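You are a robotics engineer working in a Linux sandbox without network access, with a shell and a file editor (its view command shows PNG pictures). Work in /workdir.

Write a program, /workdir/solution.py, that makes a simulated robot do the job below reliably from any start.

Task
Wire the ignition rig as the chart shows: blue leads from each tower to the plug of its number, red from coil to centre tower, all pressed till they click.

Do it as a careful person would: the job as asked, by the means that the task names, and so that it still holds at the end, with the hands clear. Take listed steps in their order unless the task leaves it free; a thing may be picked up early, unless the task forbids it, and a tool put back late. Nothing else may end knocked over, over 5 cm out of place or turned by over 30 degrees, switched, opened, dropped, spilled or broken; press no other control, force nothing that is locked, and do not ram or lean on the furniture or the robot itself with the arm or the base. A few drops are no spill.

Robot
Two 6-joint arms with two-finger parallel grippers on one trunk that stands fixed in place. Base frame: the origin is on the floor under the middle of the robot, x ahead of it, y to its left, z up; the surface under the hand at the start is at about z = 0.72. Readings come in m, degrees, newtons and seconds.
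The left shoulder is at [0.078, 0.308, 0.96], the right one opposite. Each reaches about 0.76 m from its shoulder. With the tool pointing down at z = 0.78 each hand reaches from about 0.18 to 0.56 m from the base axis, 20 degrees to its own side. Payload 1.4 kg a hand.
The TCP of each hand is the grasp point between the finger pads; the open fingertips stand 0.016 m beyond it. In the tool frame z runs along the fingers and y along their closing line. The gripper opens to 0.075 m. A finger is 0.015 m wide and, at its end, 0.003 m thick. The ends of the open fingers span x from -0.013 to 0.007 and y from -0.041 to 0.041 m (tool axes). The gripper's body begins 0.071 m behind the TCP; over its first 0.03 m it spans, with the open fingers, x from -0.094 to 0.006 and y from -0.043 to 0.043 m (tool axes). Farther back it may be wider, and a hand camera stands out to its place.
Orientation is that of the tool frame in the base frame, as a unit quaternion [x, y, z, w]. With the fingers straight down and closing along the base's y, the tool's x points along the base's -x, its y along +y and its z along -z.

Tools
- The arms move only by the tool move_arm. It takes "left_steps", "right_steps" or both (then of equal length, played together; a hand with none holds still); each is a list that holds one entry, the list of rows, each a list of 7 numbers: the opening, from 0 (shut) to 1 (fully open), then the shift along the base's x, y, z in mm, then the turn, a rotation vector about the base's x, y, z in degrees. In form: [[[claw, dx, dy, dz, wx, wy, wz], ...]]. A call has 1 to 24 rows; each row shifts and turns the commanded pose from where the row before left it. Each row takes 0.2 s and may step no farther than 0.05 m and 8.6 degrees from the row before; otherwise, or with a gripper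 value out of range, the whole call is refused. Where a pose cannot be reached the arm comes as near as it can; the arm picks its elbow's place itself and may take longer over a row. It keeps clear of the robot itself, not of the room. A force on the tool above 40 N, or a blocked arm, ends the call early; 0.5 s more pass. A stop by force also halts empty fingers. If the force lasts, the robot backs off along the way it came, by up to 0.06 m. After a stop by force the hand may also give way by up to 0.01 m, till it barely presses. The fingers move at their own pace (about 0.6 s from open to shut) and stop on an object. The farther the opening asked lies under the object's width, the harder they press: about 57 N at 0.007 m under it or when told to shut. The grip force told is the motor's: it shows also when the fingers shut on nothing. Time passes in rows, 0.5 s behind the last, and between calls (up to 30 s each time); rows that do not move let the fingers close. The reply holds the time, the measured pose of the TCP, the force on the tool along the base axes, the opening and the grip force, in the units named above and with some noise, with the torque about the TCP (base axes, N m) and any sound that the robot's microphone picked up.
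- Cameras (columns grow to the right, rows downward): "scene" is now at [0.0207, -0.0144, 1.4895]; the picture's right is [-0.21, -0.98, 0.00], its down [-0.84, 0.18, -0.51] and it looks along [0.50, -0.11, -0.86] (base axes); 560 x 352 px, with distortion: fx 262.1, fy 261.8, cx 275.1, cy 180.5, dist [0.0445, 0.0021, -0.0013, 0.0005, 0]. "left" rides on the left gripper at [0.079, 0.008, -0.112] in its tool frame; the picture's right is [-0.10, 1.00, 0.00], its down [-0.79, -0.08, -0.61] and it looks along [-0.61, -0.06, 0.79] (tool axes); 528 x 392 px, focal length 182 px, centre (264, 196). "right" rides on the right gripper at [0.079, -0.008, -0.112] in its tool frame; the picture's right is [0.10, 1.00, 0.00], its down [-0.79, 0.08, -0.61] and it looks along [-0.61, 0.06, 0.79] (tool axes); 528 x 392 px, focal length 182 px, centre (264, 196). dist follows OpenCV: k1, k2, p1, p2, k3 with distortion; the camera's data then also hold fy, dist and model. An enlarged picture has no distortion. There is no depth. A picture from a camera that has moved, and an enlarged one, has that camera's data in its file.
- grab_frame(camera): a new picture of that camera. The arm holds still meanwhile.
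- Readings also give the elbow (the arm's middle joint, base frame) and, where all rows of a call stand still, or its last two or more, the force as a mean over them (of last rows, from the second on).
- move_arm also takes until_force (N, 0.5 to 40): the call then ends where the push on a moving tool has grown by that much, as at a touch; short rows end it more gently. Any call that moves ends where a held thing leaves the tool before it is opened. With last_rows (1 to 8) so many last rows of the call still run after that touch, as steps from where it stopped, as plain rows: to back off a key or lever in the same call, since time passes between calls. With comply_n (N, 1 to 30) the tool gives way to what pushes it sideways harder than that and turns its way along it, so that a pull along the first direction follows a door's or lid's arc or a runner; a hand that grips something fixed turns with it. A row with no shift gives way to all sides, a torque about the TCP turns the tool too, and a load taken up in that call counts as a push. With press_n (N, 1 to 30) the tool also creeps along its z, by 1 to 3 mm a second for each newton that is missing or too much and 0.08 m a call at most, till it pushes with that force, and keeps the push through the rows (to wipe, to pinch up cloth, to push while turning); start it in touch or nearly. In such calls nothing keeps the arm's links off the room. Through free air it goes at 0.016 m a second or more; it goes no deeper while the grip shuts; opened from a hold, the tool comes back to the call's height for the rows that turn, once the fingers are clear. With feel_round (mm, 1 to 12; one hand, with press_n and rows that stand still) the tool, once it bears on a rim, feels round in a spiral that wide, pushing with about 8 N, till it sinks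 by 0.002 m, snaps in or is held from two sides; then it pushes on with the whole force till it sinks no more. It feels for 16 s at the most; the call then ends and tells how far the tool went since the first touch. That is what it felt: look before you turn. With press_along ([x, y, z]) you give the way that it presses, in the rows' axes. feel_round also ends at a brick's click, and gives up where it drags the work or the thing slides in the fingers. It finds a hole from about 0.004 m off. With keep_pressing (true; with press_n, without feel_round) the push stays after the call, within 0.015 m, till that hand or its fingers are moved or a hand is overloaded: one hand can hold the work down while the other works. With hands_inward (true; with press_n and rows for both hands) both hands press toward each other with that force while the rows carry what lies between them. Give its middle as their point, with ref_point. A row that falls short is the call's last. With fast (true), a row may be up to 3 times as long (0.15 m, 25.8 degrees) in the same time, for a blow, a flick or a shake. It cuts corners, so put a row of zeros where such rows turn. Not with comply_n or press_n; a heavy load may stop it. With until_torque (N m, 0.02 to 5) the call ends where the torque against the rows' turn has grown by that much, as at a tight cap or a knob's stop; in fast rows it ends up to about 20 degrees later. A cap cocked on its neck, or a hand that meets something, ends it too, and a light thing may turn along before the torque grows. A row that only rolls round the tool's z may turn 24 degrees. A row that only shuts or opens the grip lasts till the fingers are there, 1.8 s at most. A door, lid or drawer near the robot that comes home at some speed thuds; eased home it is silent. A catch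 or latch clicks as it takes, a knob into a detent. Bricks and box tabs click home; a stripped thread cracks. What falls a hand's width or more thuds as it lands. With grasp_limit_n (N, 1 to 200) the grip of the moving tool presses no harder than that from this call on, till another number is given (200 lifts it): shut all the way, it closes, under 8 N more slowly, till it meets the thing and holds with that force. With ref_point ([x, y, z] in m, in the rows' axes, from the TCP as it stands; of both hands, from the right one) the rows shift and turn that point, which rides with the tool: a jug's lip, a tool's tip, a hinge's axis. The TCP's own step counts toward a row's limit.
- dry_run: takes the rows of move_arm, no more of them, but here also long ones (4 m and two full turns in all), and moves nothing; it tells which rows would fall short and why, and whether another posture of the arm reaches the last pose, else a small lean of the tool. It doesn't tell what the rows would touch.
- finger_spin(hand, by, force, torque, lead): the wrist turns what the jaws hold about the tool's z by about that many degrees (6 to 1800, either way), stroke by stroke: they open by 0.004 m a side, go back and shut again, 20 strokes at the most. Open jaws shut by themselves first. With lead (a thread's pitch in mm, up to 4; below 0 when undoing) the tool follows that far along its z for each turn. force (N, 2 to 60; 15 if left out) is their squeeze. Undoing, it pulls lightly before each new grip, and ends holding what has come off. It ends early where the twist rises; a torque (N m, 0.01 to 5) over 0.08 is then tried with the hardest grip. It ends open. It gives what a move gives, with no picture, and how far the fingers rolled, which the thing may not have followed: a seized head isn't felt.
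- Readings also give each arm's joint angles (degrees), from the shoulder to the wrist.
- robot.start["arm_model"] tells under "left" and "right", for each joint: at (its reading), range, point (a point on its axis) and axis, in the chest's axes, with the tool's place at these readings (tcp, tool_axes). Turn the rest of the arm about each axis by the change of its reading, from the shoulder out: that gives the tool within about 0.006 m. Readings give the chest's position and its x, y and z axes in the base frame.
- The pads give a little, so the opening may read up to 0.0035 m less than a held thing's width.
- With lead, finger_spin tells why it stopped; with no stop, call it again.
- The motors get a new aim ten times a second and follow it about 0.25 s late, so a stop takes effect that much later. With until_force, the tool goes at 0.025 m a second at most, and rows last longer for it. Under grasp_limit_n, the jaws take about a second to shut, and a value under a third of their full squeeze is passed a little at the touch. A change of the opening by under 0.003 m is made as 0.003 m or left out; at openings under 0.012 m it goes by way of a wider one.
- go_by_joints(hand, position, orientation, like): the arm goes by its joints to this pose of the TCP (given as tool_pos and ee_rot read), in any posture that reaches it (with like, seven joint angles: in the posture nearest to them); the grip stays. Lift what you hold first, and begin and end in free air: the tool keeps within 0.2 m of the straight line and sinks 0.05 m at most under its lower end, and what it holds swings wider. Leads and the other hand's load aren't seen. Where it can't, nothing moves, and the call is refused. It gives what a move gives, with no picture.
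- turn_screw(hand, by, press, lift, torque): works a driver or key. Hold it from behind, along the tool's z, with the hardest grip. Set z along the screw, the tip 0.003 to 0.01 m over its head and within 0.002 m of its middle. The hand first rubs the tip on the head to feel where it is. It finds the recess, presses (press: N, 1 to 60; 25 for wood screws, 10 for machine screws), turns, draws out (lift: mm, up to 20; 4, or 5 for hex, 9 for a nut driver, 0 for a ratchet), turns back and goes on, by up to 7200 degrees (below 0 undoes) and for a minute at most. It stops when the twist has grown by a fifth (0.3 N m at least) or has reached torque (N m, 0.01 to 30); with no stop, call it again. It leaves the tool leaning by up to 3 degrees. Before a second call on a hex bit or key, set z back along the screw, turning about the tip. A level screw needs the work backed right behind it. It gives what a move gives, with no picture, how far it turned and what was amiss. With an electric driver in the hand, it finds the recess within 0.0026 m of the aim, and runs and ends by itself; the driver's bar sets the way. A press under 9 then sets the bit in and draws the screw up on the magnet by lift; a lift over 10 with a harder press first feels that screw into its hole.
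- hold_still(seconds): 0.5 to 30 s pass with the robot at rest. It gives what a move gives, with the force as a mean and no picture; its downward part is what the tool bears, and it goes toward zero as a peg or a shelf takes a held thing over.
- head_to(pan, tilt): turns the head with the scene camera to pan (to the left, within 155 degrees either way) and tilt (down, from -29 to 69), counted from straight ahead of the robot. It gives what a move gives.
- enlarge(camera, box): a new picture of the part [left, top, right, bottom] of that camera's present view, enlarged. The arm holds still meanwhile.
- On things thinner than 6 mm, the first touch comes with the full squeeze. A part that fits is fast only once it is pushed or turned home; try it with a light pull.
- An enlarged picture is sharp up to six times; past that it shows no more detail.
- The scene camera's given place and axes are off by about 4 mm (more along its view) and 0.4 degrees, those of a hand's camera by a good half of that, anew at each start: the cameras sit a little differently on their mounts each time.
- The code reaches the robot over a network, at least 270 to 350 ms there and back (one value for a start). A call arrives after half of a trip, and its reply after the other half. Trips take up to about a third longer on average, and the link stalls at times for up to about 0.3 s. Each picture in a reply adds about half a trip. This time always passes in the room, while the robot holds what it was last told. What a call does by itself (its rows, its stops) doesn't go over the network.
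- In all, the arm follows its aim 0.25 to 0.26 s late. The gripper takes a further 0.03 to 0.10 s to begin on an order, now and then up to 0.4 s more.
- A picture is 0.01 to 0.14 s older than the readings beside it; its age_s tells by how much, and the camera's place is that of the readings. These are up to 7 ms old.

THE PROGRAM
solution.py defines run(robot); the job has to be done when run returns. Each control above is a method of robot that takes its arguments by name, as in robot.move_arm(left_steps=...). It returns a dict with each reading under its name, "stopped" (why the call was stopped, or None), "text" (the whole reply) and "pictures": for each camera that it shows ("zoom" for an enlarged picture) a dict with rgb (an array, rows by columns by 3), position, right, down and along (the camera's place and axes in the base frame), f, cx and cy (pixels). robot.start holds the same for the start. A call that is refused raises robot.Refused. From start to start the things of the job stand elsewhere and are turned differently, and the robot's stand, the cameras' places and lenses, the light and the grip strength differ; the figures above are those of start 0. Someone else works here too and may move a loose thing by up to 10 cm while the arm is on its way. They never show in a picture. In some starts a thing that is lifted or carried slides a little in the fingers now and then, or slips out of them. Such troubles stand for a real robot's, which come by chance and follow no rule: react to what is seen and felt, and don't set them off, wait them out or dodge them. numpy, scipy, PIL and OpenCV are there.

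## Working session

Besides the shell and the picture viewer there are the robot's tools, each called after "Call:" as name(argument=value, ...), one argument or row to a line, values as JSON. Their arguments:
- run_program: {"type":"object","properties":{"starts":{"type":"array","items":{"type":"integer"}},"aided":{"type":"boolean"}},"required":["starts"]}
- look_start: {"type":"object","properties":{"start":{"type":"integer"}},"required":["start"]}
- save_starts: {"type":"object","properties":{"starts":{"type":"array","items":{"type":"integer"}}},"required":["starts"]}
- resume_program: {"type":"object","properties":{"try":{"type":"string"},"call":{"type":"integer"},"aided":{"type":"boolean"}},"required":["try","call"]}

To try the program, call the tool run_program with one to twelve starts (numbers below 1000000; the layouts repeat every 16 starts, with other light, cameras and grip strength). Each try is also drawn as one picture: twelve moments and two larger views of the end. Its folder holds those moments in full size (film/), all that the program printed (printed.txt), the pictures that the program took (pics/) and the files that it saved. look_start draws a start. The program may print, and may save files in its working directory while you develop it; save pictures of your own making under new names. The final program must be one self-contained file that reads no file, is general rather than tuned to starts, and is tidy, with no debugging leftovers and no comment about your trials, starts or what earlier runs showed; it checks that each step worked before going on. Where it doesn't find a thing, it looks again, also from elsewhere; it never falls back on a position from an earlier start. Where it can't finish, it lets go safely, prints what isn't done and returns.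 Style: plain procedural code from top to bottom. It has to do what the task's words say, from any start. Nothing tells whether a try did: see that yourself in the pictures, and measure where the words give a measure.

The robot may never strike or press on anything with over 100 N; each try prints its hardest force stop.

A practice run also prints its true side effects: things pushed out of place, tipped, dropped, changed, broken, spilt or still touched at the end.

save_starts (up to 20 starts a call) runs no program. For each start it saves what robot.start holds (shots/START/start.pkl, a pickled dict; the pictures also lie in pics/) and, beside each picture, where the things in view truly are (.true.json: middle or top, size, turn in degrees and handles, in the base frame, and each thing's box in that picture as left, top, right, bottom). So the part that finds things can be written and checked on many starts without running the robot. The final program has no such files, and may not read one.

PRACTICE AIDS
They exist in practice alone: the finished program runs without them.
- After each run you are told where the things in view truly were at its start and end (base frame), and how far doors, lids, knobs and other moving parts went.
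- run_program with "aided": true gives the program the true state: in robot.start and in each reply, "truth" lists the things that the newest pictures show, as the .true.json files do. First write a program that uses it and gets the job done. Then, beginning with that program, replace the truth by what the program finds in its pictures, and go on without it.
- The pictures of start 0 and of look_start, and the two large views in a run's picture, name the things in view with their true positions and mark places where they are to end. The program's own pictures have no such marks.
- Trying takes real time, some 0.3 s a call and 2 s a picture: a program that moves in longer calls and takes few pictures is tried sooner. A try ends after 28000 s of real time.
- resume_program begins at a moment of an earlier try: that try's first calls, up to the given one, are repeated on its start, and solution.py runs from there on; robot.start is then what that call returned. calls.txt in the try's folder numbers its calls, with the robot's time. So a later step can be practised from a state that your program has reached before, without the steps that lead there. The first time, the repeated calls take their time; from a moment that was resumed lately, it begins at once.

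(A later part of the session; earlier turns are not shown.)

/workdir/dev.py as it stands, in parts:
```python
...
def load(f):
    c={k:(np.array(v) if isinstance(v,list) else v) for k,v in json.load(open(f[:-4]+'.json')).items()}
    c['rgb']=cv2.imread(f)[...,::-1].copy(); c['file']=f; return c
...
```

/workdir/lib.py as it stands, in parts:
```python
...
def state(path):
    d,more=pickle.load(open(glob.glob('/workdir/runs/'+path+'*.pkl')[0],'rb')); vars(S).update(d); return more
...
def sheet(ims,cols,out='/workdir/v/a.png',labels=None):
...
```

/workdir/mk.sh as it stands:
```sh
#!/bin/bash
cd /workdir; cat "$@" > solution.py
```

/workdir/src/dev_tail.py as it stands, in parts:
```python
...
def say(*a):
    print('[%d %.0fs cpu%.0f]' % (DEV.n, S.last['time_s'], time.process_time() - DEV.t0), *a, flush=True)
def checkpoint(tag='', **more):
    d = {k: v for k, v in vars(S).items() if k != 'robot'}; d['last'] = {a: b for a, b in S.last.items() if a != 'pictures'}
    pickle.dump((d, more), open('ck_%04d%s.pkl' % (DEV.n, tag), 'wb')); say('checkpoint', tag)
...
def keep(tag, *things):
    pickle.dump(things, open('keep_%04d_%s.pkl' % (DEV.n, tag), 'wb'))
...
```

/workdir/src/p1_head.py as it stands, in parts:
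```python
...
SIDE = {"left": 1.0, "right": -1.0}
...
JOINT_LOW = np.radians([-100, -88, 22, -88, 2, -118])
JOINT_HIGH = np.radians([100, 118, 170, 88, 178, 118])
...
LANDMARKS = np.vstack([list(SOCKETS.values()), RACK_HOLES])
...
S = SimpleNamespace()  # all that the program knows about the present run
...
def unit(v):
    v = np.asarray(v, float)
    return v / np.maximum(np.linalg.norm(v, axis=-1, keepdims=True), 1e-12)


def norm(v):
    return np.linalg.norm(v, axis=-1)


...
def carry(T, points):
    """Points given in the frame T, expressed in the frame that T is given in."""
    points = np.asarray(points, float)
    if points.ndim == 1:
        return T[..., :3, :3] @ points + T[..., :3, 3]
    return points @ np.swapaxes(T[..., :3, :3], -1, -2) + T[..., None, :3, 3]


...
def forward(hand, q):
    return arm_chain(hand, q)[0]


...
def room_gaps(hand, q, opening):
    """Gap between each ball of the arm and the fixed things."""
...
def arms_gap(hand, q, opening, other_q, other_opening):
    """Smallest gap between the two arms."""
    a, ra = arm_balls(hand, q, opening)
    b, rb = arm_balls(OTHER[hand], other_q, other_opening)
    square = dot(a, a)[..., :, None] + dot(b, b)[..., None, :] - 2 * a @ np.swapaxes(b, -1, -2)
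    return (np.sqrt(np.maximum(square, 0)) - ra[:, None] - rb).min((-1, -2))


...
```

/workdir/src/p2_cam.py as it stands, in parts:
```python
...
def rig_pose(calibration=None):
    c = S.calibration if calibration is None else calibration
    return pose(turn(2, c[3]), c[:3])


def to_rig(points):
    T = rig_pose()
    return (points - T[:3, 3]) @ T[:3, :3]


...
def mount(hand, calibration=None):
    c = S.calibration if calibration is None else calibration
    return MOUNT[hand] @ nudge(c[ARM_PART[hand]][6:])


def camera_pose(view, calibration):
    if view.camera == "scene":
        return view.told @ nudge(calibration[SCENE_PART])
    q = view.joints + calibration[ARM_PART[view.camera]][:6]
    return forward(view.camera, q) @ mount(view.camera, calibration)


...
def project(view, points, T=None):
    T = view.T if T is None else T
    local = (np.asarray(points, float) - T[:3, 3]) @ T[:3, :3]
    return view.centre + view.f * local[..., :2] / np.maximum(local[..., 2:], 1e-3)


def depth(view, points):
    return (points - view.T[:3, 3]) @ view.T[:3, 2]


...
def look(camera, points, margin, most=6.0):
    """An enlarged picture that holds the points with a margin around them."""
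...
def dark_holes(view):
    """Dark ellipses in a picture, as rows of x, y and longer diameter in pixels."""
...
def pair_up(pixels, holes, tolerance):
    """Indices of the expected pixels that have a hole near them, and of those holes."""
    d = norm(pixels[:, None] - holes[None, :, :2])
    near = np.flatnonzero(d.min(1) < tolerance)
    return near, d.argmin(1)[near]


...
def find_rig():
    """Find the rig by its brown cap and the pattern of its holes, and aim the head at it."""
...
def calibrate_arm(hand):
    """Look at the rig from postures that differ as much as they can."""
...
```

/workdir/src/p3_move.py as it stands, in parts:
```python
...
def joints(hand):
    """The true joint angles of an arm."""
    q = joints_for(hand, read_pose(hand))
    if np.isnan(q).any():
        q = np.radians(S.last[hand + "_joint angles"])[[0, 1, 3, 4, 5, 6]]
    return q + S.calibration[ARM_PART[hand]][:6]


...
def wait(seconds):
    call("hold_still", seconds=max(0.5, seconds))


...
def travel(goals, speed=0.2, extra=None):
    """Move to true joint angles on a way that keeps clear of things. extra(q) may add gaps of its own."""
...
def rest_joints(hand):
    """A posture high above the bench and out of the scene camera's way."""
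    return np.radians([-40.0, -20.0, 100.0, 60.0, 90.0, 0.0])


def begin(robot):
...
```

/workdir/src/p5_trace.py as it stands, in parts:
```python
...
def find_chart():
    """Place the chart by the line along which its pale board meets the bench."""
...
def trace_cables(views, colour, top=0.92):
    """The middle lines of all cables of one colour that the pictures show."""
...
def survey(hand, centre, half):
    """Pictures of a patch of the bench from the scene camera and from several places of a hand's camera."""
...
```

Call:
run_program(
  starts=[0,1,2,3,4,5,6,7],
)

```text
start 0: the program ran to its end; ended at 181 s after 75 calls; force stops 0; side effects: none; picture: runs/010_start0/film.png
truly, at the start (base frame, m): blue ignition lead middle [0.459, 0.083, 0.751]; black boot middle [0.393, 0.079, 0.731], turned -73.0 degrees; black boot middle [0.549, 0.088, 0.727], turned -96.0 degrees; blue ignition lead middle [0.484, 0.154, 0.73]; black boot middle [0.384, 0.166, 0.728], turned 104.0 degrees; black boot middle [0.573, 0.143, 0.728], turned 17.0 degrees; blue ignition lead middle [0.533, 0.12, 0.747]; black boot middle [0.404, 0.13, 0.738], turned -51.0 degrees; black boot middle [0.674, 0.146, 0.73], turned 87.0 degrees; blue ignition lead middle [0.564, -0.359, 0.736]; black boot middle [0.403, -0.362, 0.728], turned -56.0 degrees; black boot middle [0.687, -0.31, 0.728], turned 87.0 degrees; blue ignition lead middle [0.527, -0.369, 0.736]; black boot middle [0.468, -0.448, 0.729], turned -61.0 degrees; black boot middle [0.587, -0.297, 0.729], turned 138.0 degrees; blue ignition lead middle [0.534, -0.38, 0.732]
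truly, at the end (base frame, m): blue ignition lead middle [0.459, 0.083, 0.751]; black boot middle [0.393, 0.079, 0.731], turned -73.0 degrees; black boot middle [0.549, 0.088, 0.727], turned -96.0 degrees; blue ignition lead middle [0.484, 0.154, 0.73]; black boot middle [0.384, 0.166, 0.728], turned 104.0 degrees; black boot middle [0.573, 0.143, 0.728], turned 17.0 degrees; blue ignition lead middle [0.533, 0.12, 0.747]; black boot middle [0.404, 0.13, 0.738], turned -51.0 degrees; black boot middle [0.674, 0.146, 0.73], turned 87.0 degrees; blue ignition lead middle [0.564, -0.359, 0.736]; black boot middle [0.403, -0.362, 0.728], turned -56.0 degrees; black boot middle [0.687, -0.31, 0.728], turned 87.0 degrees; blue ignition lead middle [0.527, -0.369, 0.736]; black boot middle [0.468, -0.448, 0.729], turned -61.0 degrees; black boot middle [0.587, -0.297, 0.729], turned 138.0 degrees; blue ignition lead middle [0.534, -0.38, 0.732]
[8 7s cpu0] True [ 0.4251 -0.136  -0.0009 -0.0038]
[9 7s cpu0] (np.float64(0.28319626168224316), np.float64(2.7755575615628914e-16), np.float64(0.07332682664013848), np.float64(0.22799999999999981))
[32 73s cpu1] True
[52 127s cpu1] True
[54 136s cpu1] checkpoint 
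[63 152s cpu1] 5
[74 174s cpu2] 5

start 1: the program ran to its end; ended at 155 s after 69 calls; force stops 0; side effects: none; picture: runs/010_start1/film.png
truly, at the start (base frame, m): blue ignition lead middle [0.426, 0.066, 0.738]; black boot middle [0.273, 0.055, 0.746], turned -90.0 degrees; black boot middle [0.579, 0.055, 0.746], turned 90.0 degrees; blue ignition lead middle [0.515, 0.145, 0.74]; black boot middle [0.364, 0.112, 0.728], turned -160.0 degrees; black boot middle [0.633, 0.112, 0.728], turned 65.0 degrees; blue ignition lead middle [0.483, 0.061, 0.731]; black boot middle [0.387, 0.044, 0.729], turned -121.0 degrees; black boot middle [0.53, 0.014, 0.73], turned 45.0 degrees; blue ignition lead middle [0.496, -0.284, 0.725]; black boot middle [0.353, -0.352, 0.728], turned 9.0 degrees; black boot middle [0.601, -0.253, 0.728], turned -84.0 degrees; blue ignition lead middle [0.427, -0.456, 0.734]; black boot middle [0.309, -0.43, 0.728], turned -61.0 degrees; blue ignition lead middle [0.395, -0.35, 0.729]; black boot middle [0.253, -0.434, 0.728], turned -49.0 degrees
truly, at the end (base frame, m): blue ignition lead middle [0.426, 0.066, 0.738]; black boot middle [0.273, 0.055, 0.746], turned -90.0 degrees; black boot middle [0.579, 0.055, 0.746], turned 90.0 degrees; blue ignition lead middle [0.515, 0.145, 0.74]; black boot middle [0.364, 0.112, 0.728], turned -160.0 degrees; black boot middle [0.633, 0.112, 0.728], turned 65.0 degrees; blue ignition lead middle [0.483, 0.061, 0.731]; black boot middle [0.387, 0.044, 0.729], turned -121.0 degrees; black boot middle [0.53, 0.014, 0.73], turned 45.0 degrees; blue ignition lead middle [0.496, -0.284, 0.725]; black boot middle [0.353, -0.352, 0.728], turned 9.0 degrees; black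 boot middle [0.601, -0.253, 0.728], turned -84.0 degrees; blue ignition lead middle [0.427, -0.456, 0.734]; black boot middle [0.309, -0.43, 0.728], turned -61.0 degrees; black boot middle [0.503, -0.376, 0.727], turned -62.0 degrees; blue ignition lead middle [0.395, -0.35, 0.729]
[8 7s cpu0] True [ 0.3737 -0.1305 -0.0019  0.0049]
[9 7s cpu0] (np.float64(0.27691588785046733), np.float64(-0.047999999999999765), np.float64(0.008199428305527967), np.float64(0.22799999999999981))
[26 51s cpu1] True
[47 108s cpu1] True
[48 113s cpu1] checkpoint 
[57 128s cpu1] 5
[67 148s cpu1] 5

start 2: the program ran to its end; ended at 172 s after 73 calls; force stops 0; side effects: none; picture: runs/010_start2/film.png
truly, at the start (base frame, m): blue ignition lead middle [0.44, 0.124, 0.744]; black boot middle [0.4, 0.114, 0.728], turned -177.0 degrees; black boot middle [0.554, 0.135, 0.728], turned -127.0 degrees; blue ignition lead middle [0.586, 0.158, 0.744]; black boot middle [0.423, 0.156, 0.74], turned -79.0 degrees; black boot middle [0.714, 0.188, 0.729], turned 78.0 degrees; blue ignition lead middle [0.505, 0.244, 0.726]; black boot middle [0.399, 0.197, 0.728], turned 132.0 degrees; black boot middle [0.65, 0.249, 0.728], turned -87.0 degrees; blue ignition lead middle [0.497, -0.323, 0.74]; black boot middle [0.402, -0.3, 0.728], turned 23.0 degrees; blue ignition lead middle [0.399, -0.328, 0.74]; black boot middle [0.342, -0.38, 0.728], turned 135.0 degrees; black boot middle [0.536, -0.32, 0.728], turned 149.0 degrees; blue ignition lead middle [0.391, -0.339, 0.727]; black boot middle [0.273, -0.384, 0.738], turned 112.0 degrees
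truly, at the end (base frame, m): blue ignition lead middle [0.44, 0.124, 0.744]; black boot middle [0.4, 0.114, 0.728], turned -177.0 degrees; black boot middle [0.554, 0.135, 0.728], turned -127.0 degrees; blue ignition lead middle [0.586, 0.158, 0.744]; black boot middle [0.423, 0.156, 0.74], turned -79.0 degrees; black boot middle [0.714, 0.188, 0.729], turned 78.0 degrees; blue ignition lead middle [0.505, 0.244, 0.726]; black boot middle [0.399, 0.197, 0.728], turned 132.0 degrees; black boot middle [0.65, 0.249, 0.728], turned -87.0 degrees; blue ignition lead middle [0.497, -0.323, 0.74]; black boot middle [0.402, -0.3, 0.728], turned 23.0 degrees; black boot middle [0.553, -0.288, 0.727], turned -62.0 degrees; blue ignition lead middle [0.399, -0.328, 0.74]; black boot middle [0.342, -0.38, 0.728], turned 135.0 degrees; black boot middle [0.536, -0.32, 0.728], turned 149.0 degrees; blue ignition lead middle [0.391, -0.339, 0.727]
[8 7s cpu0] True [ 0.4246 -0.0842 -0.0004 -0.0031]
[9 7s cpu0] (np.float64(0.2567547169811321), np.float64(0.018000000000000294), np.float64(-0.02641902243587113), np.float64(0.22999999999999982))
[30 61s cpu1] True
[51 120s cpu1] True
[52 125s cpu1] checkpoint 
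[61 143s cpu1] 5
[72 167s cpu2] 5

start 3: the program ran to its end; ended at 183 s after 74 calls; force stops 0; side effects: none; picture: runs/010_start3/film.png
truly, at the start (base frame, m): blue ignition lead middle [0.494, 0.113, 0.735]; black boot middle [0.358, 0.077, 0.728], turned -146.0 degrees; black boot middle [0.63, 0.076, 0.74], turned 24.0 degrees; blue ignition lead middle [0.407, 0.159, 0.735]; black boot middle [0.32, 0.146, 0.728], turned 58.0 degrees; black boot middle [0.507, 0.142, 0.728], turned 76.0 degrees; blue ignition lead middle [0.624, 0.065, 0.733]; black boot middle [0.586, -0.01, 0.727], turned 163.0 degrees; black boot middle [0.687, 0.193, 0.728], turned -89.0 degrees; blue ignition lead middle [0.452, -0.287, 0.727]; black boot middle [0.374, -0.286, 0.74], turned 90.0 degrees; black boot middle [0.546, -0.244, 0.729], turned -26.0 degrees; blue ignition lead middle [0.375, -0.345, 0.742]; black boot middle [0.312, -0.446, 0.729], turned 169.0 degrees; black boot middle [0.5, -0.321, 0.728], turned 164.0 degrees; blue ignition lead middle [0.302, -0.437, 0.733]
truly, at the end (base frame, m): blue ignition lead middle [0.494, 0.113, 0.735]; black boot middle [0.358, 0.077, 0.728], turned -146.0 degrees; black boot middle [0.63, 0.076, 0.74], turned 24.0 degrees; blue ignition lead middle [0.407, 0.159, 0.735]; black boot middle [0.32, 0.146, 0.728], turned 58.0 degrees; black boot middle [0.507, 0.142, 0.728], turned 76.0 degrees; blue ignition lead middle [0.624, 0.065, 0.733]; black boot middle [0.586, -0.01, 0.727], turned 163.0 degrees; black boot middle [0.687, 0.193, 0.728], turned -89.0 degrees; blue ignition lead middle [0.452, -0.287, 0.727]; black boot middle [0.374, -0.286, 0.74], turned 90.0 degrees; black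 boot middle [0.546, -0.244, 0.729], turned -26.0 degrees; blue ignition lead middle [0.375, -0.345, 0.742]; black boot middle [0.312, -0.446, 0.729], turned 169.0 degrees; black boot middle [0.5, -0.321, 0.728], turned 164.0 degrees; blue ignition lead middle [0.302, -0.437, 0.733]
[8 8s cpu0] True [ 0.3731 -0.133   0.0003 -0.0002]
[9 8s cpu0] (0.23, 0.0, 0.0, 0.3)
[28 64s cpu1] True
[52 130s cpu1] True
[53 135s cpu1] checkpoint 
[62 151s cpu1] 5
[73 177s cpu1] 5

start 4: the program ran to its end; ended at 164 s after 73 calls; force stops 0; side effects: none; picture: runs/010_start4/film.png
truly, at the start (base frame, m): blue ignition lead middle [0.286, 0.362, 0.736]; black boot middle [0.238, 0.328, 0.728], turned 99.0 degrees; black boot middle [0.324, 0.452, 0.728], turned -143.0 degrees; blue ignition lead middle [0.456, 0.395, 0.752]; black boot middle [0.347, 0.394, 0.728], turned 42.0 degrees; black boot middle [0.442, 0.382, 0.732], turned 32.0 degrees; blue ignition lead middle [0.256, 0.479, 0.727]; black boot middle [0.19, 0.334, 0.73], turned -44.0 degrees; black boot middle [0.316, 0.621, 0.735], turned -23.0 degrees; blue ignition lead middle [0.613, 0.167, 0.725]; black boot middle [0.53, 0.028, 0.729], turned 121.0 degrees; black boot middle [0.65, 0.277, 0.728], turned -23.0 degrees; blue ignition lead middle [0.581, 0.093, 0.726]; black boot middle [0.551, -0.015, 0.728], turned -169.0 degrees; black boot middle [0.617, 0.225, 0.729], turned -120.0 degrees; blue ignition lead middle [0.675, 0.017, 0.718]
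truly, at the end (base frame, m): blue ignition lead middle [0.286, 0.362, 0.736]; black boot middle [0.238, 0.328, 0.728], turned 99.0 degrees; black boot middle [0.324, 0.452, 0.728], turned -143.0 degrees; blue ignition lead middle [0.456, 0.395, 0.752]; black boot middle [0.347, 0.394, 0.728], turned 42.0 degrees; black boot middle [0.442, 0.382, 0.732], turned 32.0 degrees; blue ignition lead middle [0.256, 0.479, 0.727]; black boot middle [0.19, 0.334, 0.73], turned -44.0 degrees; black boot middle [0.316, 0.621, 0.735], turned -23.0 degrees; blue ignition lead middle [0.613, 0.167, 0.725]; black boot middle [0.53, 0.028, 0.729], turned 121.0 degrees; black boot middle [0.65, 0.277, 0.728], turned -23.0 degrees; blue ignition lead middle [0.581, 0.093, 0.726]; black boot middle [0.551, -0.015, 0.728], turned -169.0 degrees; black boot middle [0.617, 0.225, 0.729], turned -120.0 degrees; blue ignition lead middle [0.675, 0.017, 0.718]
[8 7s cpu0] True [0.39   0.2062 0.0003 0.7886]
[9 7s cpu0] (np.float64(0.26488395857685904), np.float64(-0.04199999999999976), np.float64(0.0991398794523039), np.float64(0.22999999999999982))
[29 60s cpu1] True
[50 112s cpu1] True
[52 119s cpu1] checkpoint 
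[61 136s cpu1] 5
[72 158s cpu1] 5

start 5: the program ran to its end; ended at 172 s after 70 calls; force stops 0; side effects: none; picture: runs/010_start5/film.png
truly, at the start (base frame, m): blue ignition lead middle [0.487, 0.116, 0.731]; black boot middle [0.4, 0.11, 0.731], turned -59.0 degrees; black boot middle [0.563, 0.138, 0.727], turned -66.0 degrees; blue ignition lead middle [0.442, 0.215, 0.738]; black boot middle [0.399, 0.155, 0.728], turned 167.0 degrees; black boot middle [0.55, 0.188, 0.728], turned 103.0 degrees; blue ignition lead middle [0.552, 0.24, 0.724]; black boot middle [0.384, 0.237, 0.728], turned -38.0 degrees; black boot middle [0.686, 0.276, 0.727], turned -101.0 degrees; blue ignition lead middle [0.601, -0.274, 0.725]; black boot middle [0.592, -0.146, 0.728], turned -18.0 degrees; black boot middle [0.612, -0.396, 0.728], turned 173.0 degrees; blue ignition lead middle [0.485, -0.301, 0.731]; black boot middle [0.39, -0.261, 0.73], turned 135.0 degrees; black boot middle [0.632, -0.307, 0.746], turned 92.0 degrees; blue ignition lead middle [0.454, -0.296, 0.731]
truly, at the end (base frame, m): blue ignition lead middle [0.487, 0.116, 0.731]; black boot middle [0.4, 0.11, 0.731], turned -59.0 degrees; black boot middle [0.563, 0.138, 0.727], turned -66.0 degrees; blue ignition lead middle [0.442, 0.215, 0.738]; black boot middle [0.399, 0.155, 0.728], turned 167.0 degrees; black boot middle [0.55, 0.188, 0.728], turned 103.0 degrees; blue ignition lead middle [0.552, 0.24, 0.724]; black boot middle [0.384, 0.237, 0.728], turned -38.0 degrees; black boot middle [0.686, 0.276, 0.727], turned -101.0 degrees; blue ignition lead middle [0.601, -0.274, 0.725]; black boot middle [0.592, -0.146, 0.728], turned -18.0 degrees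; black boot middle [0.612, -0.396, 0.728], turned 173.0 degrees; blue ignition lead middle [0.485, -0.301, 0.731]; black boot middle [0.39, -0.261, 0.73], turned 135.0 degrees; black boot middle [0.632, -0.307, 0.746], turned 92.0 degrees; blue ignition lead middle [0.454, -0.296, 0.731]
[8 7s cpu0] True [ 0.4221 -0.0828  0.0001  0.0001]
[9 7s cpu0] (np.float64(0.24326923076923074), np.float64(0.0020000000000002793), np.float64(0.0014563096500789445), np.float64(0.23399999999999982))
[28 64s cpu1] True
[48 124s cpu1] True
[50 131s cpu1] checkpoint 
[59 145s cpu1] 5
[69 168s cpu1] 5

start 6: the program ran to its end; ended at 160 s after 70 calls; force stops 0; side effects: none; picture: runs/010_start6/film.png
truly, at the start (base frame, m): blue ignition lead middle [0.558, 0.054, 0.73]; black boot middle [0.455, 0.026, 0.728], turned 131.0 degrees; black boot middle [0.602, 0.051, 0.728], turned 89.0 degrees; blue ignition lead middle [0.64, 0.103, 0.739]; black boot middle [0.486, 0.076, 0.732], turned -65.0 degrees; black boot middle [0.758, 0.175, 0.73], turned 123.0 degrees; blue ignition lead middle [0.585, 0.104, 0.735]; black boot middle [0.451, 0.101, 0.728], turned 90.0 degrees; black boot middle [0.728, 0.09, 0.729], turned 14.0 degrees; blue ignition lead middle [0.539, -0.439, 0.742]; black boot middle [0.484, -0.443, 0.727], turned -142.0 degrees; black boot middle [0.604, -0.384, 0.727], turned -38.0 degrees; blue ignition lead middle [0.626, -0.376, 0.739]; black boot middle [0.466, -0.393, 0.728], turned -28.0 degrees; black boot middle [0.734, -0.384, 0.728], turned 56.0 degrees; blue ignition lead middle [0.649, -0.441, 0.732]
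truly, at the end (base frame, m): blue ignition lead middle [0.558, 0.054, 0.73]; black boot middle [0.455, 0.026, 0.728], turned 131.0 degrees; black boot middle [0.602, 0.051, 0.728], turned 89.0 degrees; blue ignition lead middle [0.64, 0.103, 0.739]; black boot middle [0.486, 0.076, 0.732], turned -65.0 degrees; black boot middle [0.758, 0.175, 0.73], turned 123.0 degrees; blue ignition lead middle [0.585, 0.104, 0.735]; black boot middle [0.451, 0.101, 0.728], turned 90.0 degrees; black boot middle [0.728, 0.09, 0.729], turned 14.0 degrees; blue ignition lead middle [0.539, -0.439, 0.742]; black boot middle [0.484, -0.443, 0.727], turned -142.0 degrees; black boot middle [0.604, -0.384, 0.727], turned -38.0 degrees; blue ignition lead middle [0.626, -0.376, 0.739]; black boot middle [0.466, -0.393, 0.728], turned -28.0 degrees; black boot middle [0.734, -0.384, 0.728], turned 56.0 degrees; blue ignition lead middle [0.649, -0.441, 0.732]
[8 7s cpu0] True [ 0.47   -0.1804  0.0002 -0.0004]
[9 7s cpu0] (np.float64(0.28123809523809523), np.float64(-0.00799999999999973), np.float64(0.11686092025291331), np.float64(0.23199999999999982))
[29 61s cpu1] True
[47 105s cpu1] True
[48 110s cpu1] checkpoint 
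[57 128s cpu1] 5
[68 152s cpu2] 5

start 7: the program ran to its end; ended at 182 s after 81 calls; force stops 0; side effects: none; picture: runs/010_start7/film.png
truly, at the start (base frame, m): blue ignition lead middle [0.576, 0.05, 0.737]; black boot middle [0.46, 0.062, 0.728], turned 83.0 degrees; black boot middle [0.615, 0.093, 0.727], turned -31.0 degrees; blue ignition lead middle [0.625, 0.091, 0.736]; black boot middle [0.462, 0.102, 0.728], turned -63.0 degrees; black boot middle [0.736, 0.104, 0.73], turned 161.0 degrees; blue ignition lead middle [0.614, 0.15, 0.744]; black boot middle [0.453, 0.158, 0.74], turned -82.0 degrees; black boot middle [0.724, 0.173, 0.73], turned 100.0 degrees; blue ignition lead middle [0.56, -0.311, 0.725]; black boot middle [0.441, -0.352, 0.728], turned 100.0 degrees; black boot middle [0.702, -0.269, 0.728], turned -129.0 degrees; blue ignition lead middle [0.441, -0.382, 0.748]; black boot middle [0.293, -0.322, 0.72], turned 121.0 degrees; black boot middle [0.549, -0.442, 0.737], turned 114.0 degrees; blue ignition lead middle [0.616, -0.386, 0.736]
truly, at the end (base frame, m): blue ignition lead middle [0.576, 0.05, 0.737]; black boot middle [0.46, 0.062, 0.728], turned 83.0 degrees; black boot middle [0.615, 0.093, 0.727], turned -31.0 degrees; blue ignition lead middle [0.625, 0.091, 0.736]; black boot middle [0.462, 0.102, 0.728], turned -63.0 degrees; black boot middle [0.736, 0.104, 0.73], turned 161.0 degrees; blue ignition lead middle [0.614, 0.15, 0.744]; black boot middle [0.453, 0.158, 0.74], turned -82.0 degrees; black boot middle [0.724, 0.173, 0.73], turned 100.0 degrees; blue ignition lead middle [0.56, -0.311, 0.725]; black boot middle [0.441, -0.352, 0.728], turned 100.0 degrees; black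 boot middle [0.702, -0.269, 0.728], turned -129.0 degrees; blue ignition lead middle [0.441, -0.382, 0.748]; black boot middle [0.293, -0.322, 0.72], turned 121.0 degrees; black boot middle [0.549, -0.442, 0.737], turned 114.0 degrees; blue ignition lead middle [0.616, -0.386, 0.736]
[8 7s cpu0] True [ 0.4795 -0.1332 -0.0003 -0.0008]
[9 7s cpu0] (np.float64(0.2717307692307694), np.float64(-0.02999999999999975), np.float64(0.14062647369616624), np.float64(0.23399999999999982))
[42 91s cpu1] True
[60 138s cpu1] True
[61 142s cpu1] checkpoint 
[70 157s cpu1] 5
[80 177s cpu2] 5
```

```bash
cd /workdir; cat >> lib.py <<'E'
PAL=[(255,255,0),(0,255,0),(255,0,255),(0,255,255),(255,128,0),(255,255,255),(128,255,128),(255,128,128),(0,0,0)]
def draw_lines(view,lines):
    im=view.rgb.copy()
    for n,l in enumerate(lines):
        u=project(view,l); cv2.polylines(im,[(u*8).astype(np.int32)],False,PAL[n%9],1,cv2.LINE_AA,3)
        for e in (0,-1): cv2.circle(im,tuple(u[e].astype(int)),3,PAL[n%9],1)
        cv2.putText(im,'%d'%(len(l)*6-6),tuple(u[len(u)//2].astype(int)+3),0,0.4,PAL[n%9],1,cv2.LINE_AA)
    return im
E
cat > t3.py <<'E'
from lib import *
ims=[];lab=[]
for s in map(int,sys.argv[1:]):
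  state(f'010_start{s}/ck_')
  for f in sorted(glob.glob(f'runs/010_start{s}/keep*survey.pkl')):
    V,S.calibration,S.chart=pickle.load(open(f,'rb'))
    t=time.time(); L=trace_cables(V,'blue'); R=trace_cables(V,'red'); print(s,'%.1fs'%(time.time()-t),[(len(l)*6-6,round(l[:,2].min(),4).item()) for l in L],[(len(l)*6-6) for l in R])
    ims.append(draw_lines(V[0],L+R)); lab.append(s)
sheet(ims,4,labels=lab)
E
python3 t3.py 0 1 2 3 4 5 6 7
```

```text
0 2.1s [(264, 0.7173), (318, 0.714), (48, 0.7198), (312, 0.7104), (306, 0.6744), (264, 0.7217), (156, 0.7594), (318, 0.7244), (66, 0.7143), (258, 0.7131)] [264, 258, 258, 96, 54, 258, 114, 54]
0 1.3s [(300, 0.7189), (318, 0.7264), (246, 0.7278), (318, 0.7213), (318, 0.7179), (258, 0.7182), (306, 0.7207), (282, 0.6726)] []
1 3.4s [(294, 0.7205), (294, 0.7091), (114, 0.7166), (294, 0.7166), (288, 0.7264), (156, 0.7251), (114, 0.7223), (318, 0.6865), (294, 0.7098), (120, 0.7129), (156, 0.7293), (90, 0.717), (114, 0.6766), (96, 0.7252), (120, 0.721)] [42, 174, 192, 108, 108, 96, 108, 90, 78, 90, 96, 90, 72, 66, 66, 186, 192]
1 1.4s [(318, 0.7165), (270, 0.7115), (306, 0.7162), (186, 0.7223), (48, 0.7265), (282, 0.7245), (132, 0.7266), (132, 0.7184), (270, 0.7148), (264, 0.697)] []
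2 2.4s [(204, 0.7095), (306, 0.7024), (270, 0.7167), (150, 0.7209), (42, 0.7093)] [42, 270, 276, 270, 258, 276, 138]
2 1.9s [(288, 0.7234), (276, 0.7255), (300, 0.7263), (276, 0.722), (276, 0.7176), (246, 0.7185), (276, 0.7173), (144, 0.6639), (264, 0.7313), (96, 0.7062), (270, 0.7132), (300, 0.6263), (282, 0.6909)] []
3 3.7s [(210, 0.7011), (42, 0.7099), (288, 0.7176)] [42, 42, 36, 48, 108, 54]
3 1.0s [(318, 0.7181), (288, 0.7194), (234, 0.7273), (144, 0.7161), (288, 0.7241), (120, 0.7123), (150, 0.7263), (318, 0.7175), (54, 0.7376)] []
4 2.0s [(258, 0.7142), (138, 0.7188), (270, 0.7154), (222, 0.7094), (252, 0.7198), (54, 0.7232), (252, 0.7157), (240, 0.7238)] [270, 276, 264, 78, 270, 90, 90]
4 3.7s [(216, 0.7037), (288, 0.6999), (132, 0.7106), (264, 0.7131), (258, 0.722), (210, 0.6972), (36, 0.7152)] []
5 3.5s [(282, 0.7204), (324, 0.695), (270, 0.6592), (282, 0.7165), (276, 0.7247), (84, 0.6859), (246, 0.7071), (252, 0.6979), (48, 0.7086), (240, 0.6638), (78, 0.7165), (78, 0.7281), (144, 0.7071), (30, 0.7176), (60, 0.7145), (48, 0.7138), (312, 0.7035)] [264, 108, 66, 138, 96, 234, 66, 60, 120, 66]
5 1.8s [(240, 0.7118), (120, 0.6838), (300, 0.6811), (276, 0.7089), (294, 0.7048), (318, 0.6859), (294, 0.7052), (312, 0.7178), (330, 0.708), (30, 0.712)] []
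6 2.9s [(312, 0.7219), (252, 0.7179), (240, 0.7266), (270, 0.7308), (180, 0.7172), (318, 0.696), (282, 0.6536), (132, 0.7096), (216, 0.6306), (120, 0.745), (60, 0.731), (246, 0.6792), (60, 0.7449)] [78, 258, 78, 264, 264, 120, 114, 240, 90, 90, 54, 240, 48]
6 1.3s [(318, 0.6722), (288, 0.7142), (294, 0.7052), (54, 0.7024), (42, 0.7166), (318, 0.7238), (288, 0.7164), (306, 0.7049), (282, 0.7047), (282, 0.7184)] []
7 1.7s [(276, 0.7251), (276, 0.7063), (210, 0.7089), (198, 0.7428), (204, 0.721), (270, 0.7327), (294, 0.6473)] [66, 42, 192, 48, 30, 84, 258, 198, 42, 96, 42, 42]
7 0.5s [(288, 0.727), (258, 0.7225), (276, 0.7221), (282, 0.7186)] []
```

View /workdir/v/a.png

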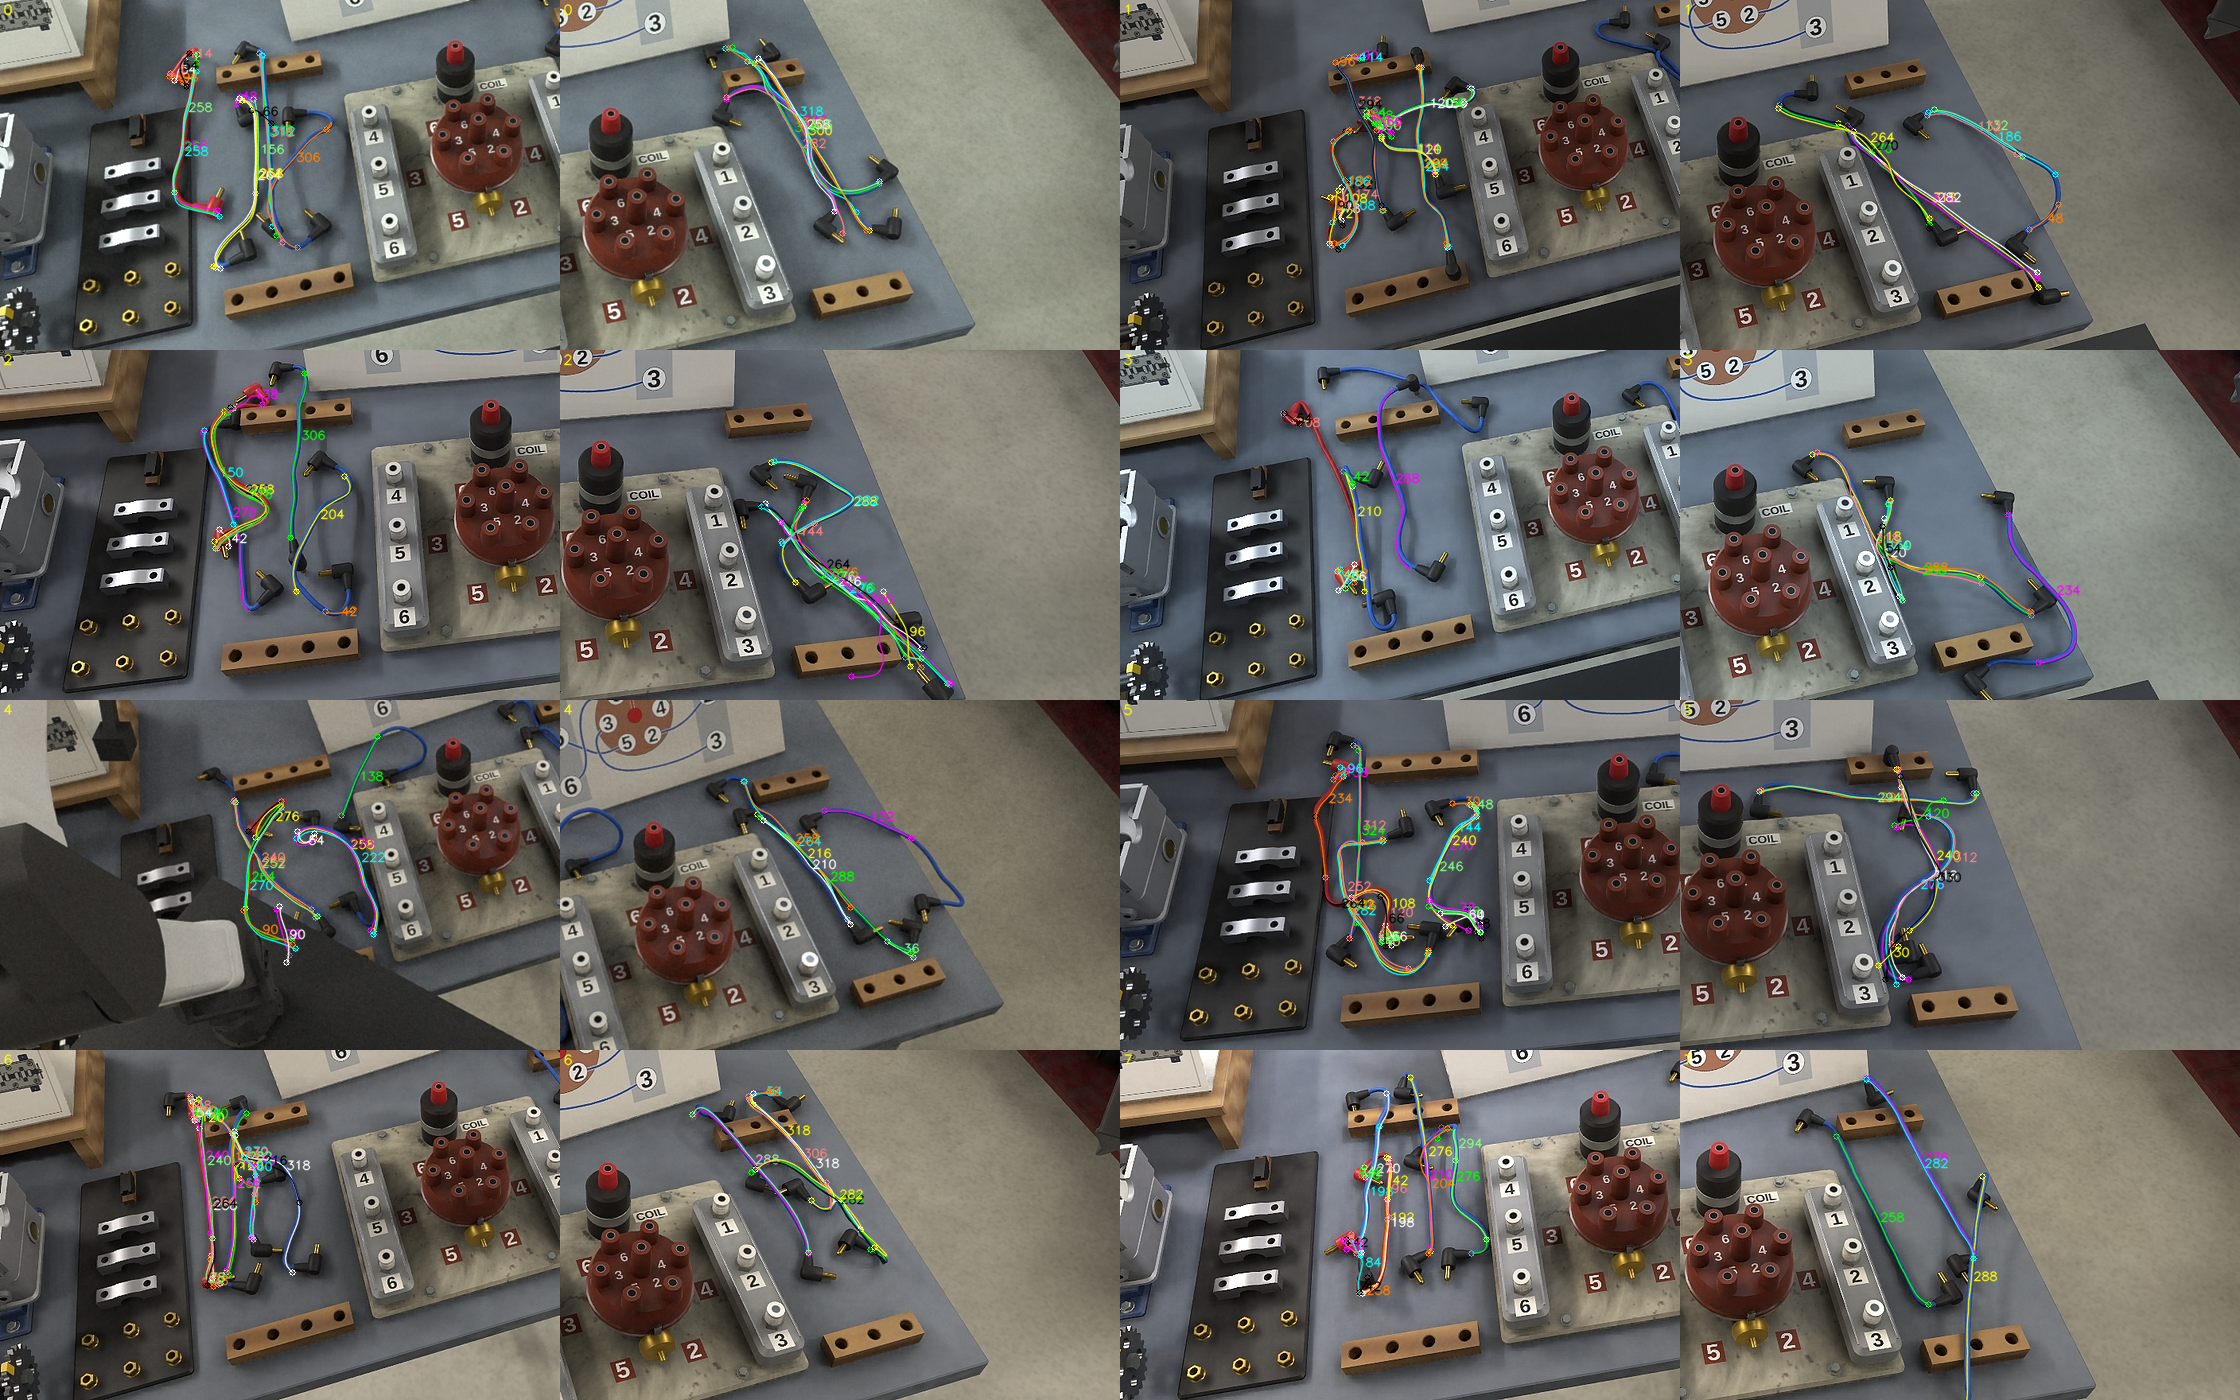

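```bash
cd /workdir && cat > t4.py <<'E'
from lib import *
ims=[];lab=[]
for s,k in ((0,0),(3,0),(5,1)):
    state(f'010_start{s}/ck_')
    f=sorted(glob.glob(f'runs/010_start{s}/keep*survey.pkl'))[k]
    V,S.calibration,S.chart=pickle.load(open(f,'rb'))
    L=trace_cables(V,'blue')[:2]
    for v in V:
        im=draw_lines(v,L); ims.append(cv2.resize(im,None,fx=.8,fy=.8,interpolation=cv2.INTER_AREA)); lab.append(str(to_rig(v.T[:3,3]).round(2))+' f%d'%v.f)
        print(v.camera,norm(v.T[:3,3]-camera_pose(v,S.calibration)[:3,3]))
sheet(ims,5,labels=lab)
E
python3 t4.py
```

```text
scene 0.0006231795654756949
left 0.000959627927376872
left 0.0013120843717174997
left 0.0
left 0.0
scene 4.401455583539995e-05
left 0.0
left 0.0
left 0.0
left 0.0
scene 0.00042676862053947224
right 0.0008537897044329551
right 0.0015579016021586489
right 0.0
right 0.0
```

View /workdir/v/a.png

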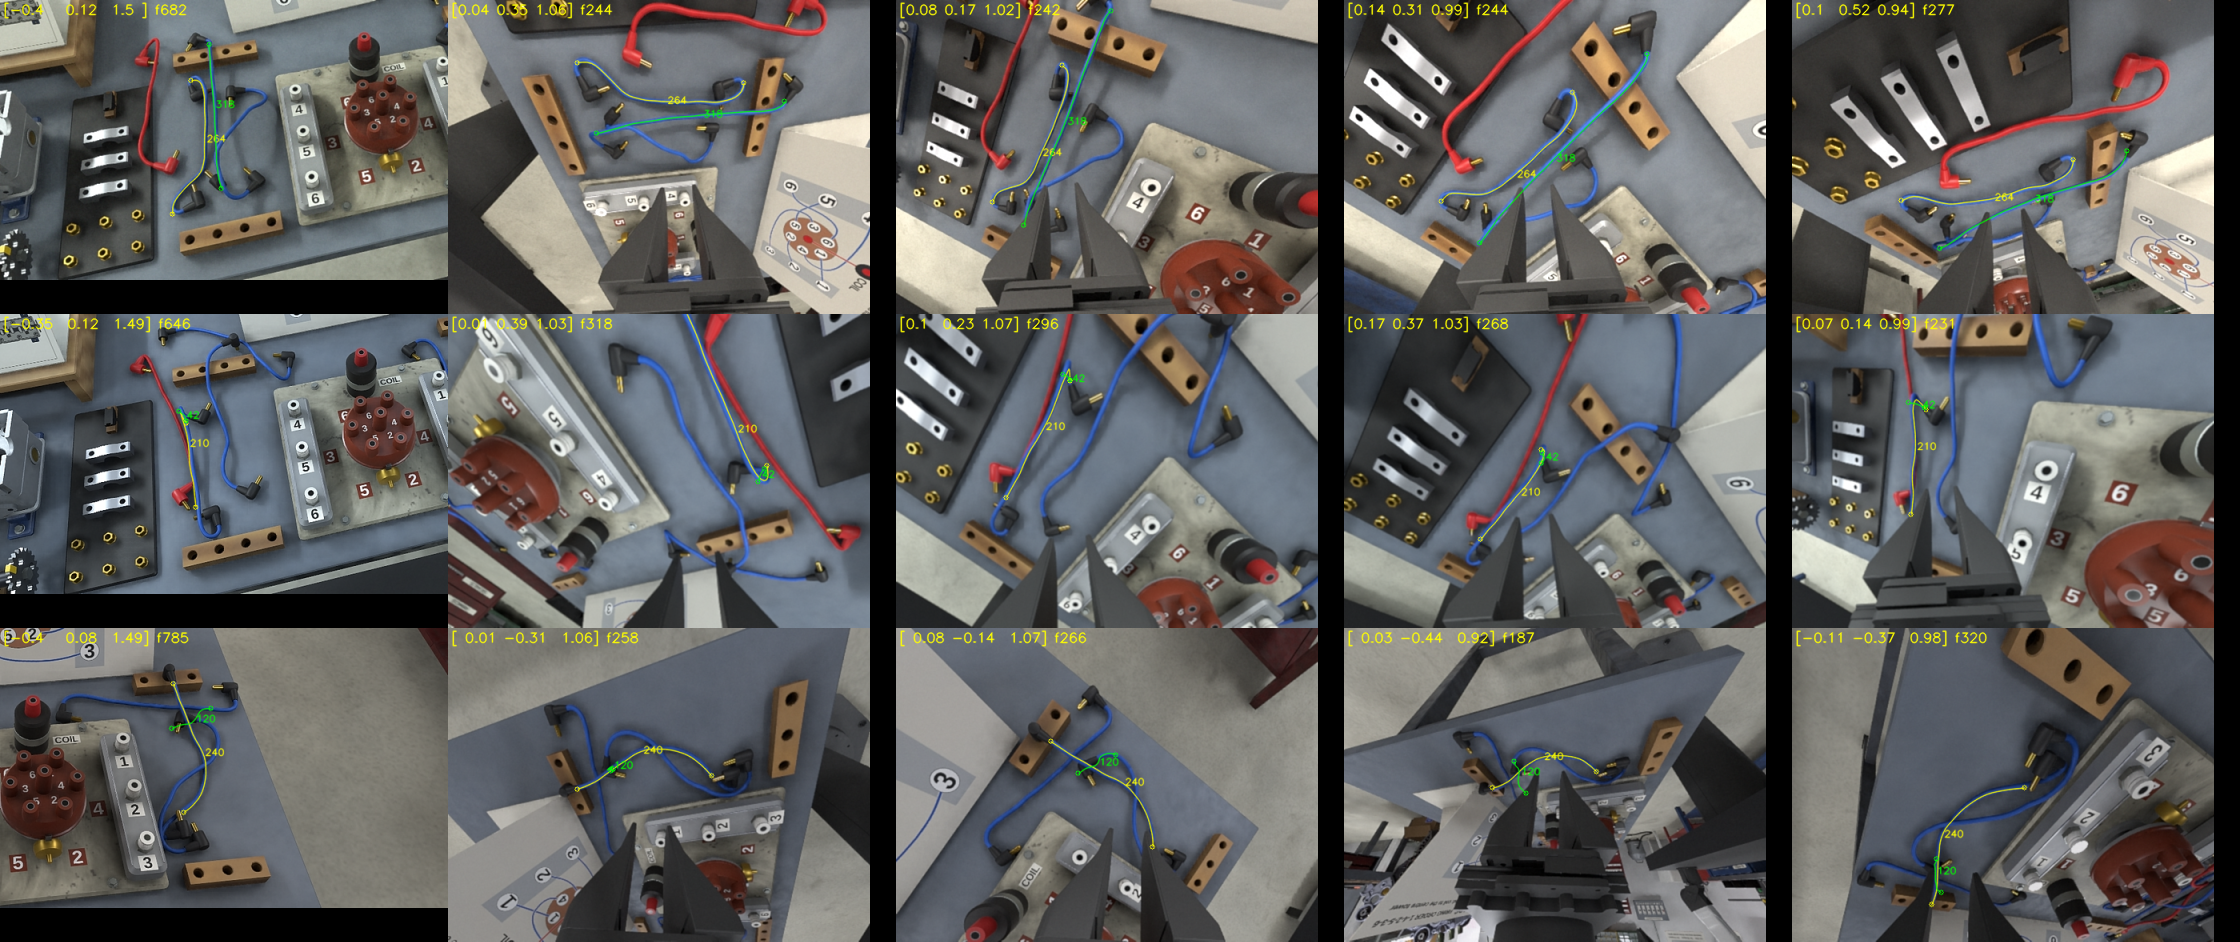

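```bash
cd /workdir && cat > t5.py <<'E'
from lib import *
for s in range(8):
  state(f'010_start{s}/ck_'); c0=S.calibration.copy()
  for f in sorted(glob.glob(f'runs/010_start{s}/keep*survey.pkl')):
    V,c1,S.chart=pickle.load(open(f,'rb')); out=[]
    for v in V[1:]:
        T=camera_pose(v,c0); H=dark_holes(v); M=carry(rig_pose(c0),LANDMARKS); u=project(v,M,T)
        i,j=pair_up(u,H,0.025*v.f)
        e=(H[j,:2]-u[i])*depth(v,M[i])[:,None]/v.f*1000
        out.append('%2d %-14s'%(len(i),np.median(e,0).round(1) if len(i) else ''))
    print(s,V[1].camera[0],*out)
E
python3 t5.py
```

```text
0 l  6 [-4.4 -4.2]     7 [-2.9  2.1]     2 [-4.9 -4.2]     5 [-4.8 -5. ]   
0 r 12 [ 0.3 -1.2]     9 [ 2.4 -0.5]     5 [ 3.2 -0.3]     5 [ 1.6 -0.4]   
1 l  4 [ 1.2 -3.5]     8 [3.7 0.6]       5 [1.7 2.3]       6 [ 1.3 -0.8]   
1 r  6 [ 0.7 -5.8]     3 [ 5.9 -2.7]     0                 1 [ 3.5 -5.2]   
2 l  0                 8 [-5.5  1.2]     4 [-3.1  1.9]     0               
2 r  9 [-1.9 -1.5]     9 [0.3 1.3]       8 [-1.8  2.7]     4 [-1.9 -1.9]   
3 l  4 [-0.1 -8.1]     7 [-7.2 -0.7]     1 [-7.3 -3.7]     3 [-2.2  4.3]   
3 r  7 [ 0.6 -2.1]     6 [2.1 0.7]       6 [ 1.2 -1.3]     6 [ 3.2 -3.7]   
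4 l  5 [ 1.5 -4.6]     6 [-1.1 -0. ]     5 [-2.4 -2.7]     5 [ 2.9 -4.1]   
4 l  6 [ 3.6 -1. ]     7 [ 2.4 -1.4]     5 [ 3.5 -0.9]     9 [3.5 2.5]     
5 l  3 [2.7 5.1]       7 [-0.6  3.5]    11 [ 0.5 -2.7]     7 [ 1.7 -1.8]   
5 r  5 [-1.7 -7.4]     7 [ 2.3 -3.8]     0                 2 [-7.3 -7. ]   
6 l  8 [4.7 0.7]       8 [ 3.  -0.8]     0                 3 [-5.7 -0.5]   
6 r  8 [-2.4 -4.1]     6 [-1.  -2.6]     5 [-0.  -4.2]     7 [-1.5 -5.4]   
7 l  2 [ 5.5 -0.8]     6 [3.1 1.7]       2 [ 1.6 -2. ]     0               
7 r  6 [-0.4 -0.1]     9 [0.6 1.4]       5 [-1.3  1.6]     3 [-2.6  0.6]   
```

```bash
cd /workdir && cat > src/e7.py <<'E'
def run(robot):
    begin(robot)
    travel({h: rest_joints(h) for h in SIDE})
    say(find_rig(), S.calibration[:4]); find_chart(); say(S.chart)
    for h in ('left',):
        say(calibrate_arm(h)); checkpoint()
        S.claw[h] = 0.0
        V = []
        n = 40000
        q = S.random.uniform(JOINT_LOW + .1, JOINT_HIGH - .1, (n, 6)); q[:, 0] = S.random.uniform(-0.3, 1.4, n)
        C = forward(h, q) @ mount(h); c = carry(rig_pose(), [0.02, 0, 0.81]); d = c - C[:, :3, 3]
        loc = (d[:, None] @ C[:, :3, :3])[:, 0]
        ok = (norm(d) < 0.55) & (norm(d) > 0.2) & (unit(d)[:, 2] < -0.55) & (loc[:, 2] > 0) & (np.abs(loc[:, 0]) < 1.0 * loc[:, 2]) & (loc[:, 1] < 0.0 * loc[:, 2] + 0.7 * loc[:, 2] * (np.abs(loc[:, 0]) > 0.5 * loc[:, 2])) & (loc[:, 1] > -0.7 * loc[:, 2])
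        q = q[ok]; q = q[(room_gaps(h, q, 0).min(-1) > 0.06) & (arms_gap(h, q, 0, joints('right'), 0.07) > 0.05)]
        say(len(q)); q = list(q[:32])
        while q:
            k = int(np.argmin([norm(a - joints(h)) for a in q])); a = q.pop(k); before = joints(h)
            if not travel({h: a}): continue
            pts = carry(rig_pose(), LANDMARKS[:14])
            v1 = look(h, pts, 0.04); wait(1.0); v2 = look(h, pts, 0.04); v2.before = before
            V.append((v1, v2))
        keep('views', V, S.calibration, S.covariance)
E
./mk.sh src/p[1-5]_*.py src/dev_tail.py src/e7.py
```

```text
(no output)
```

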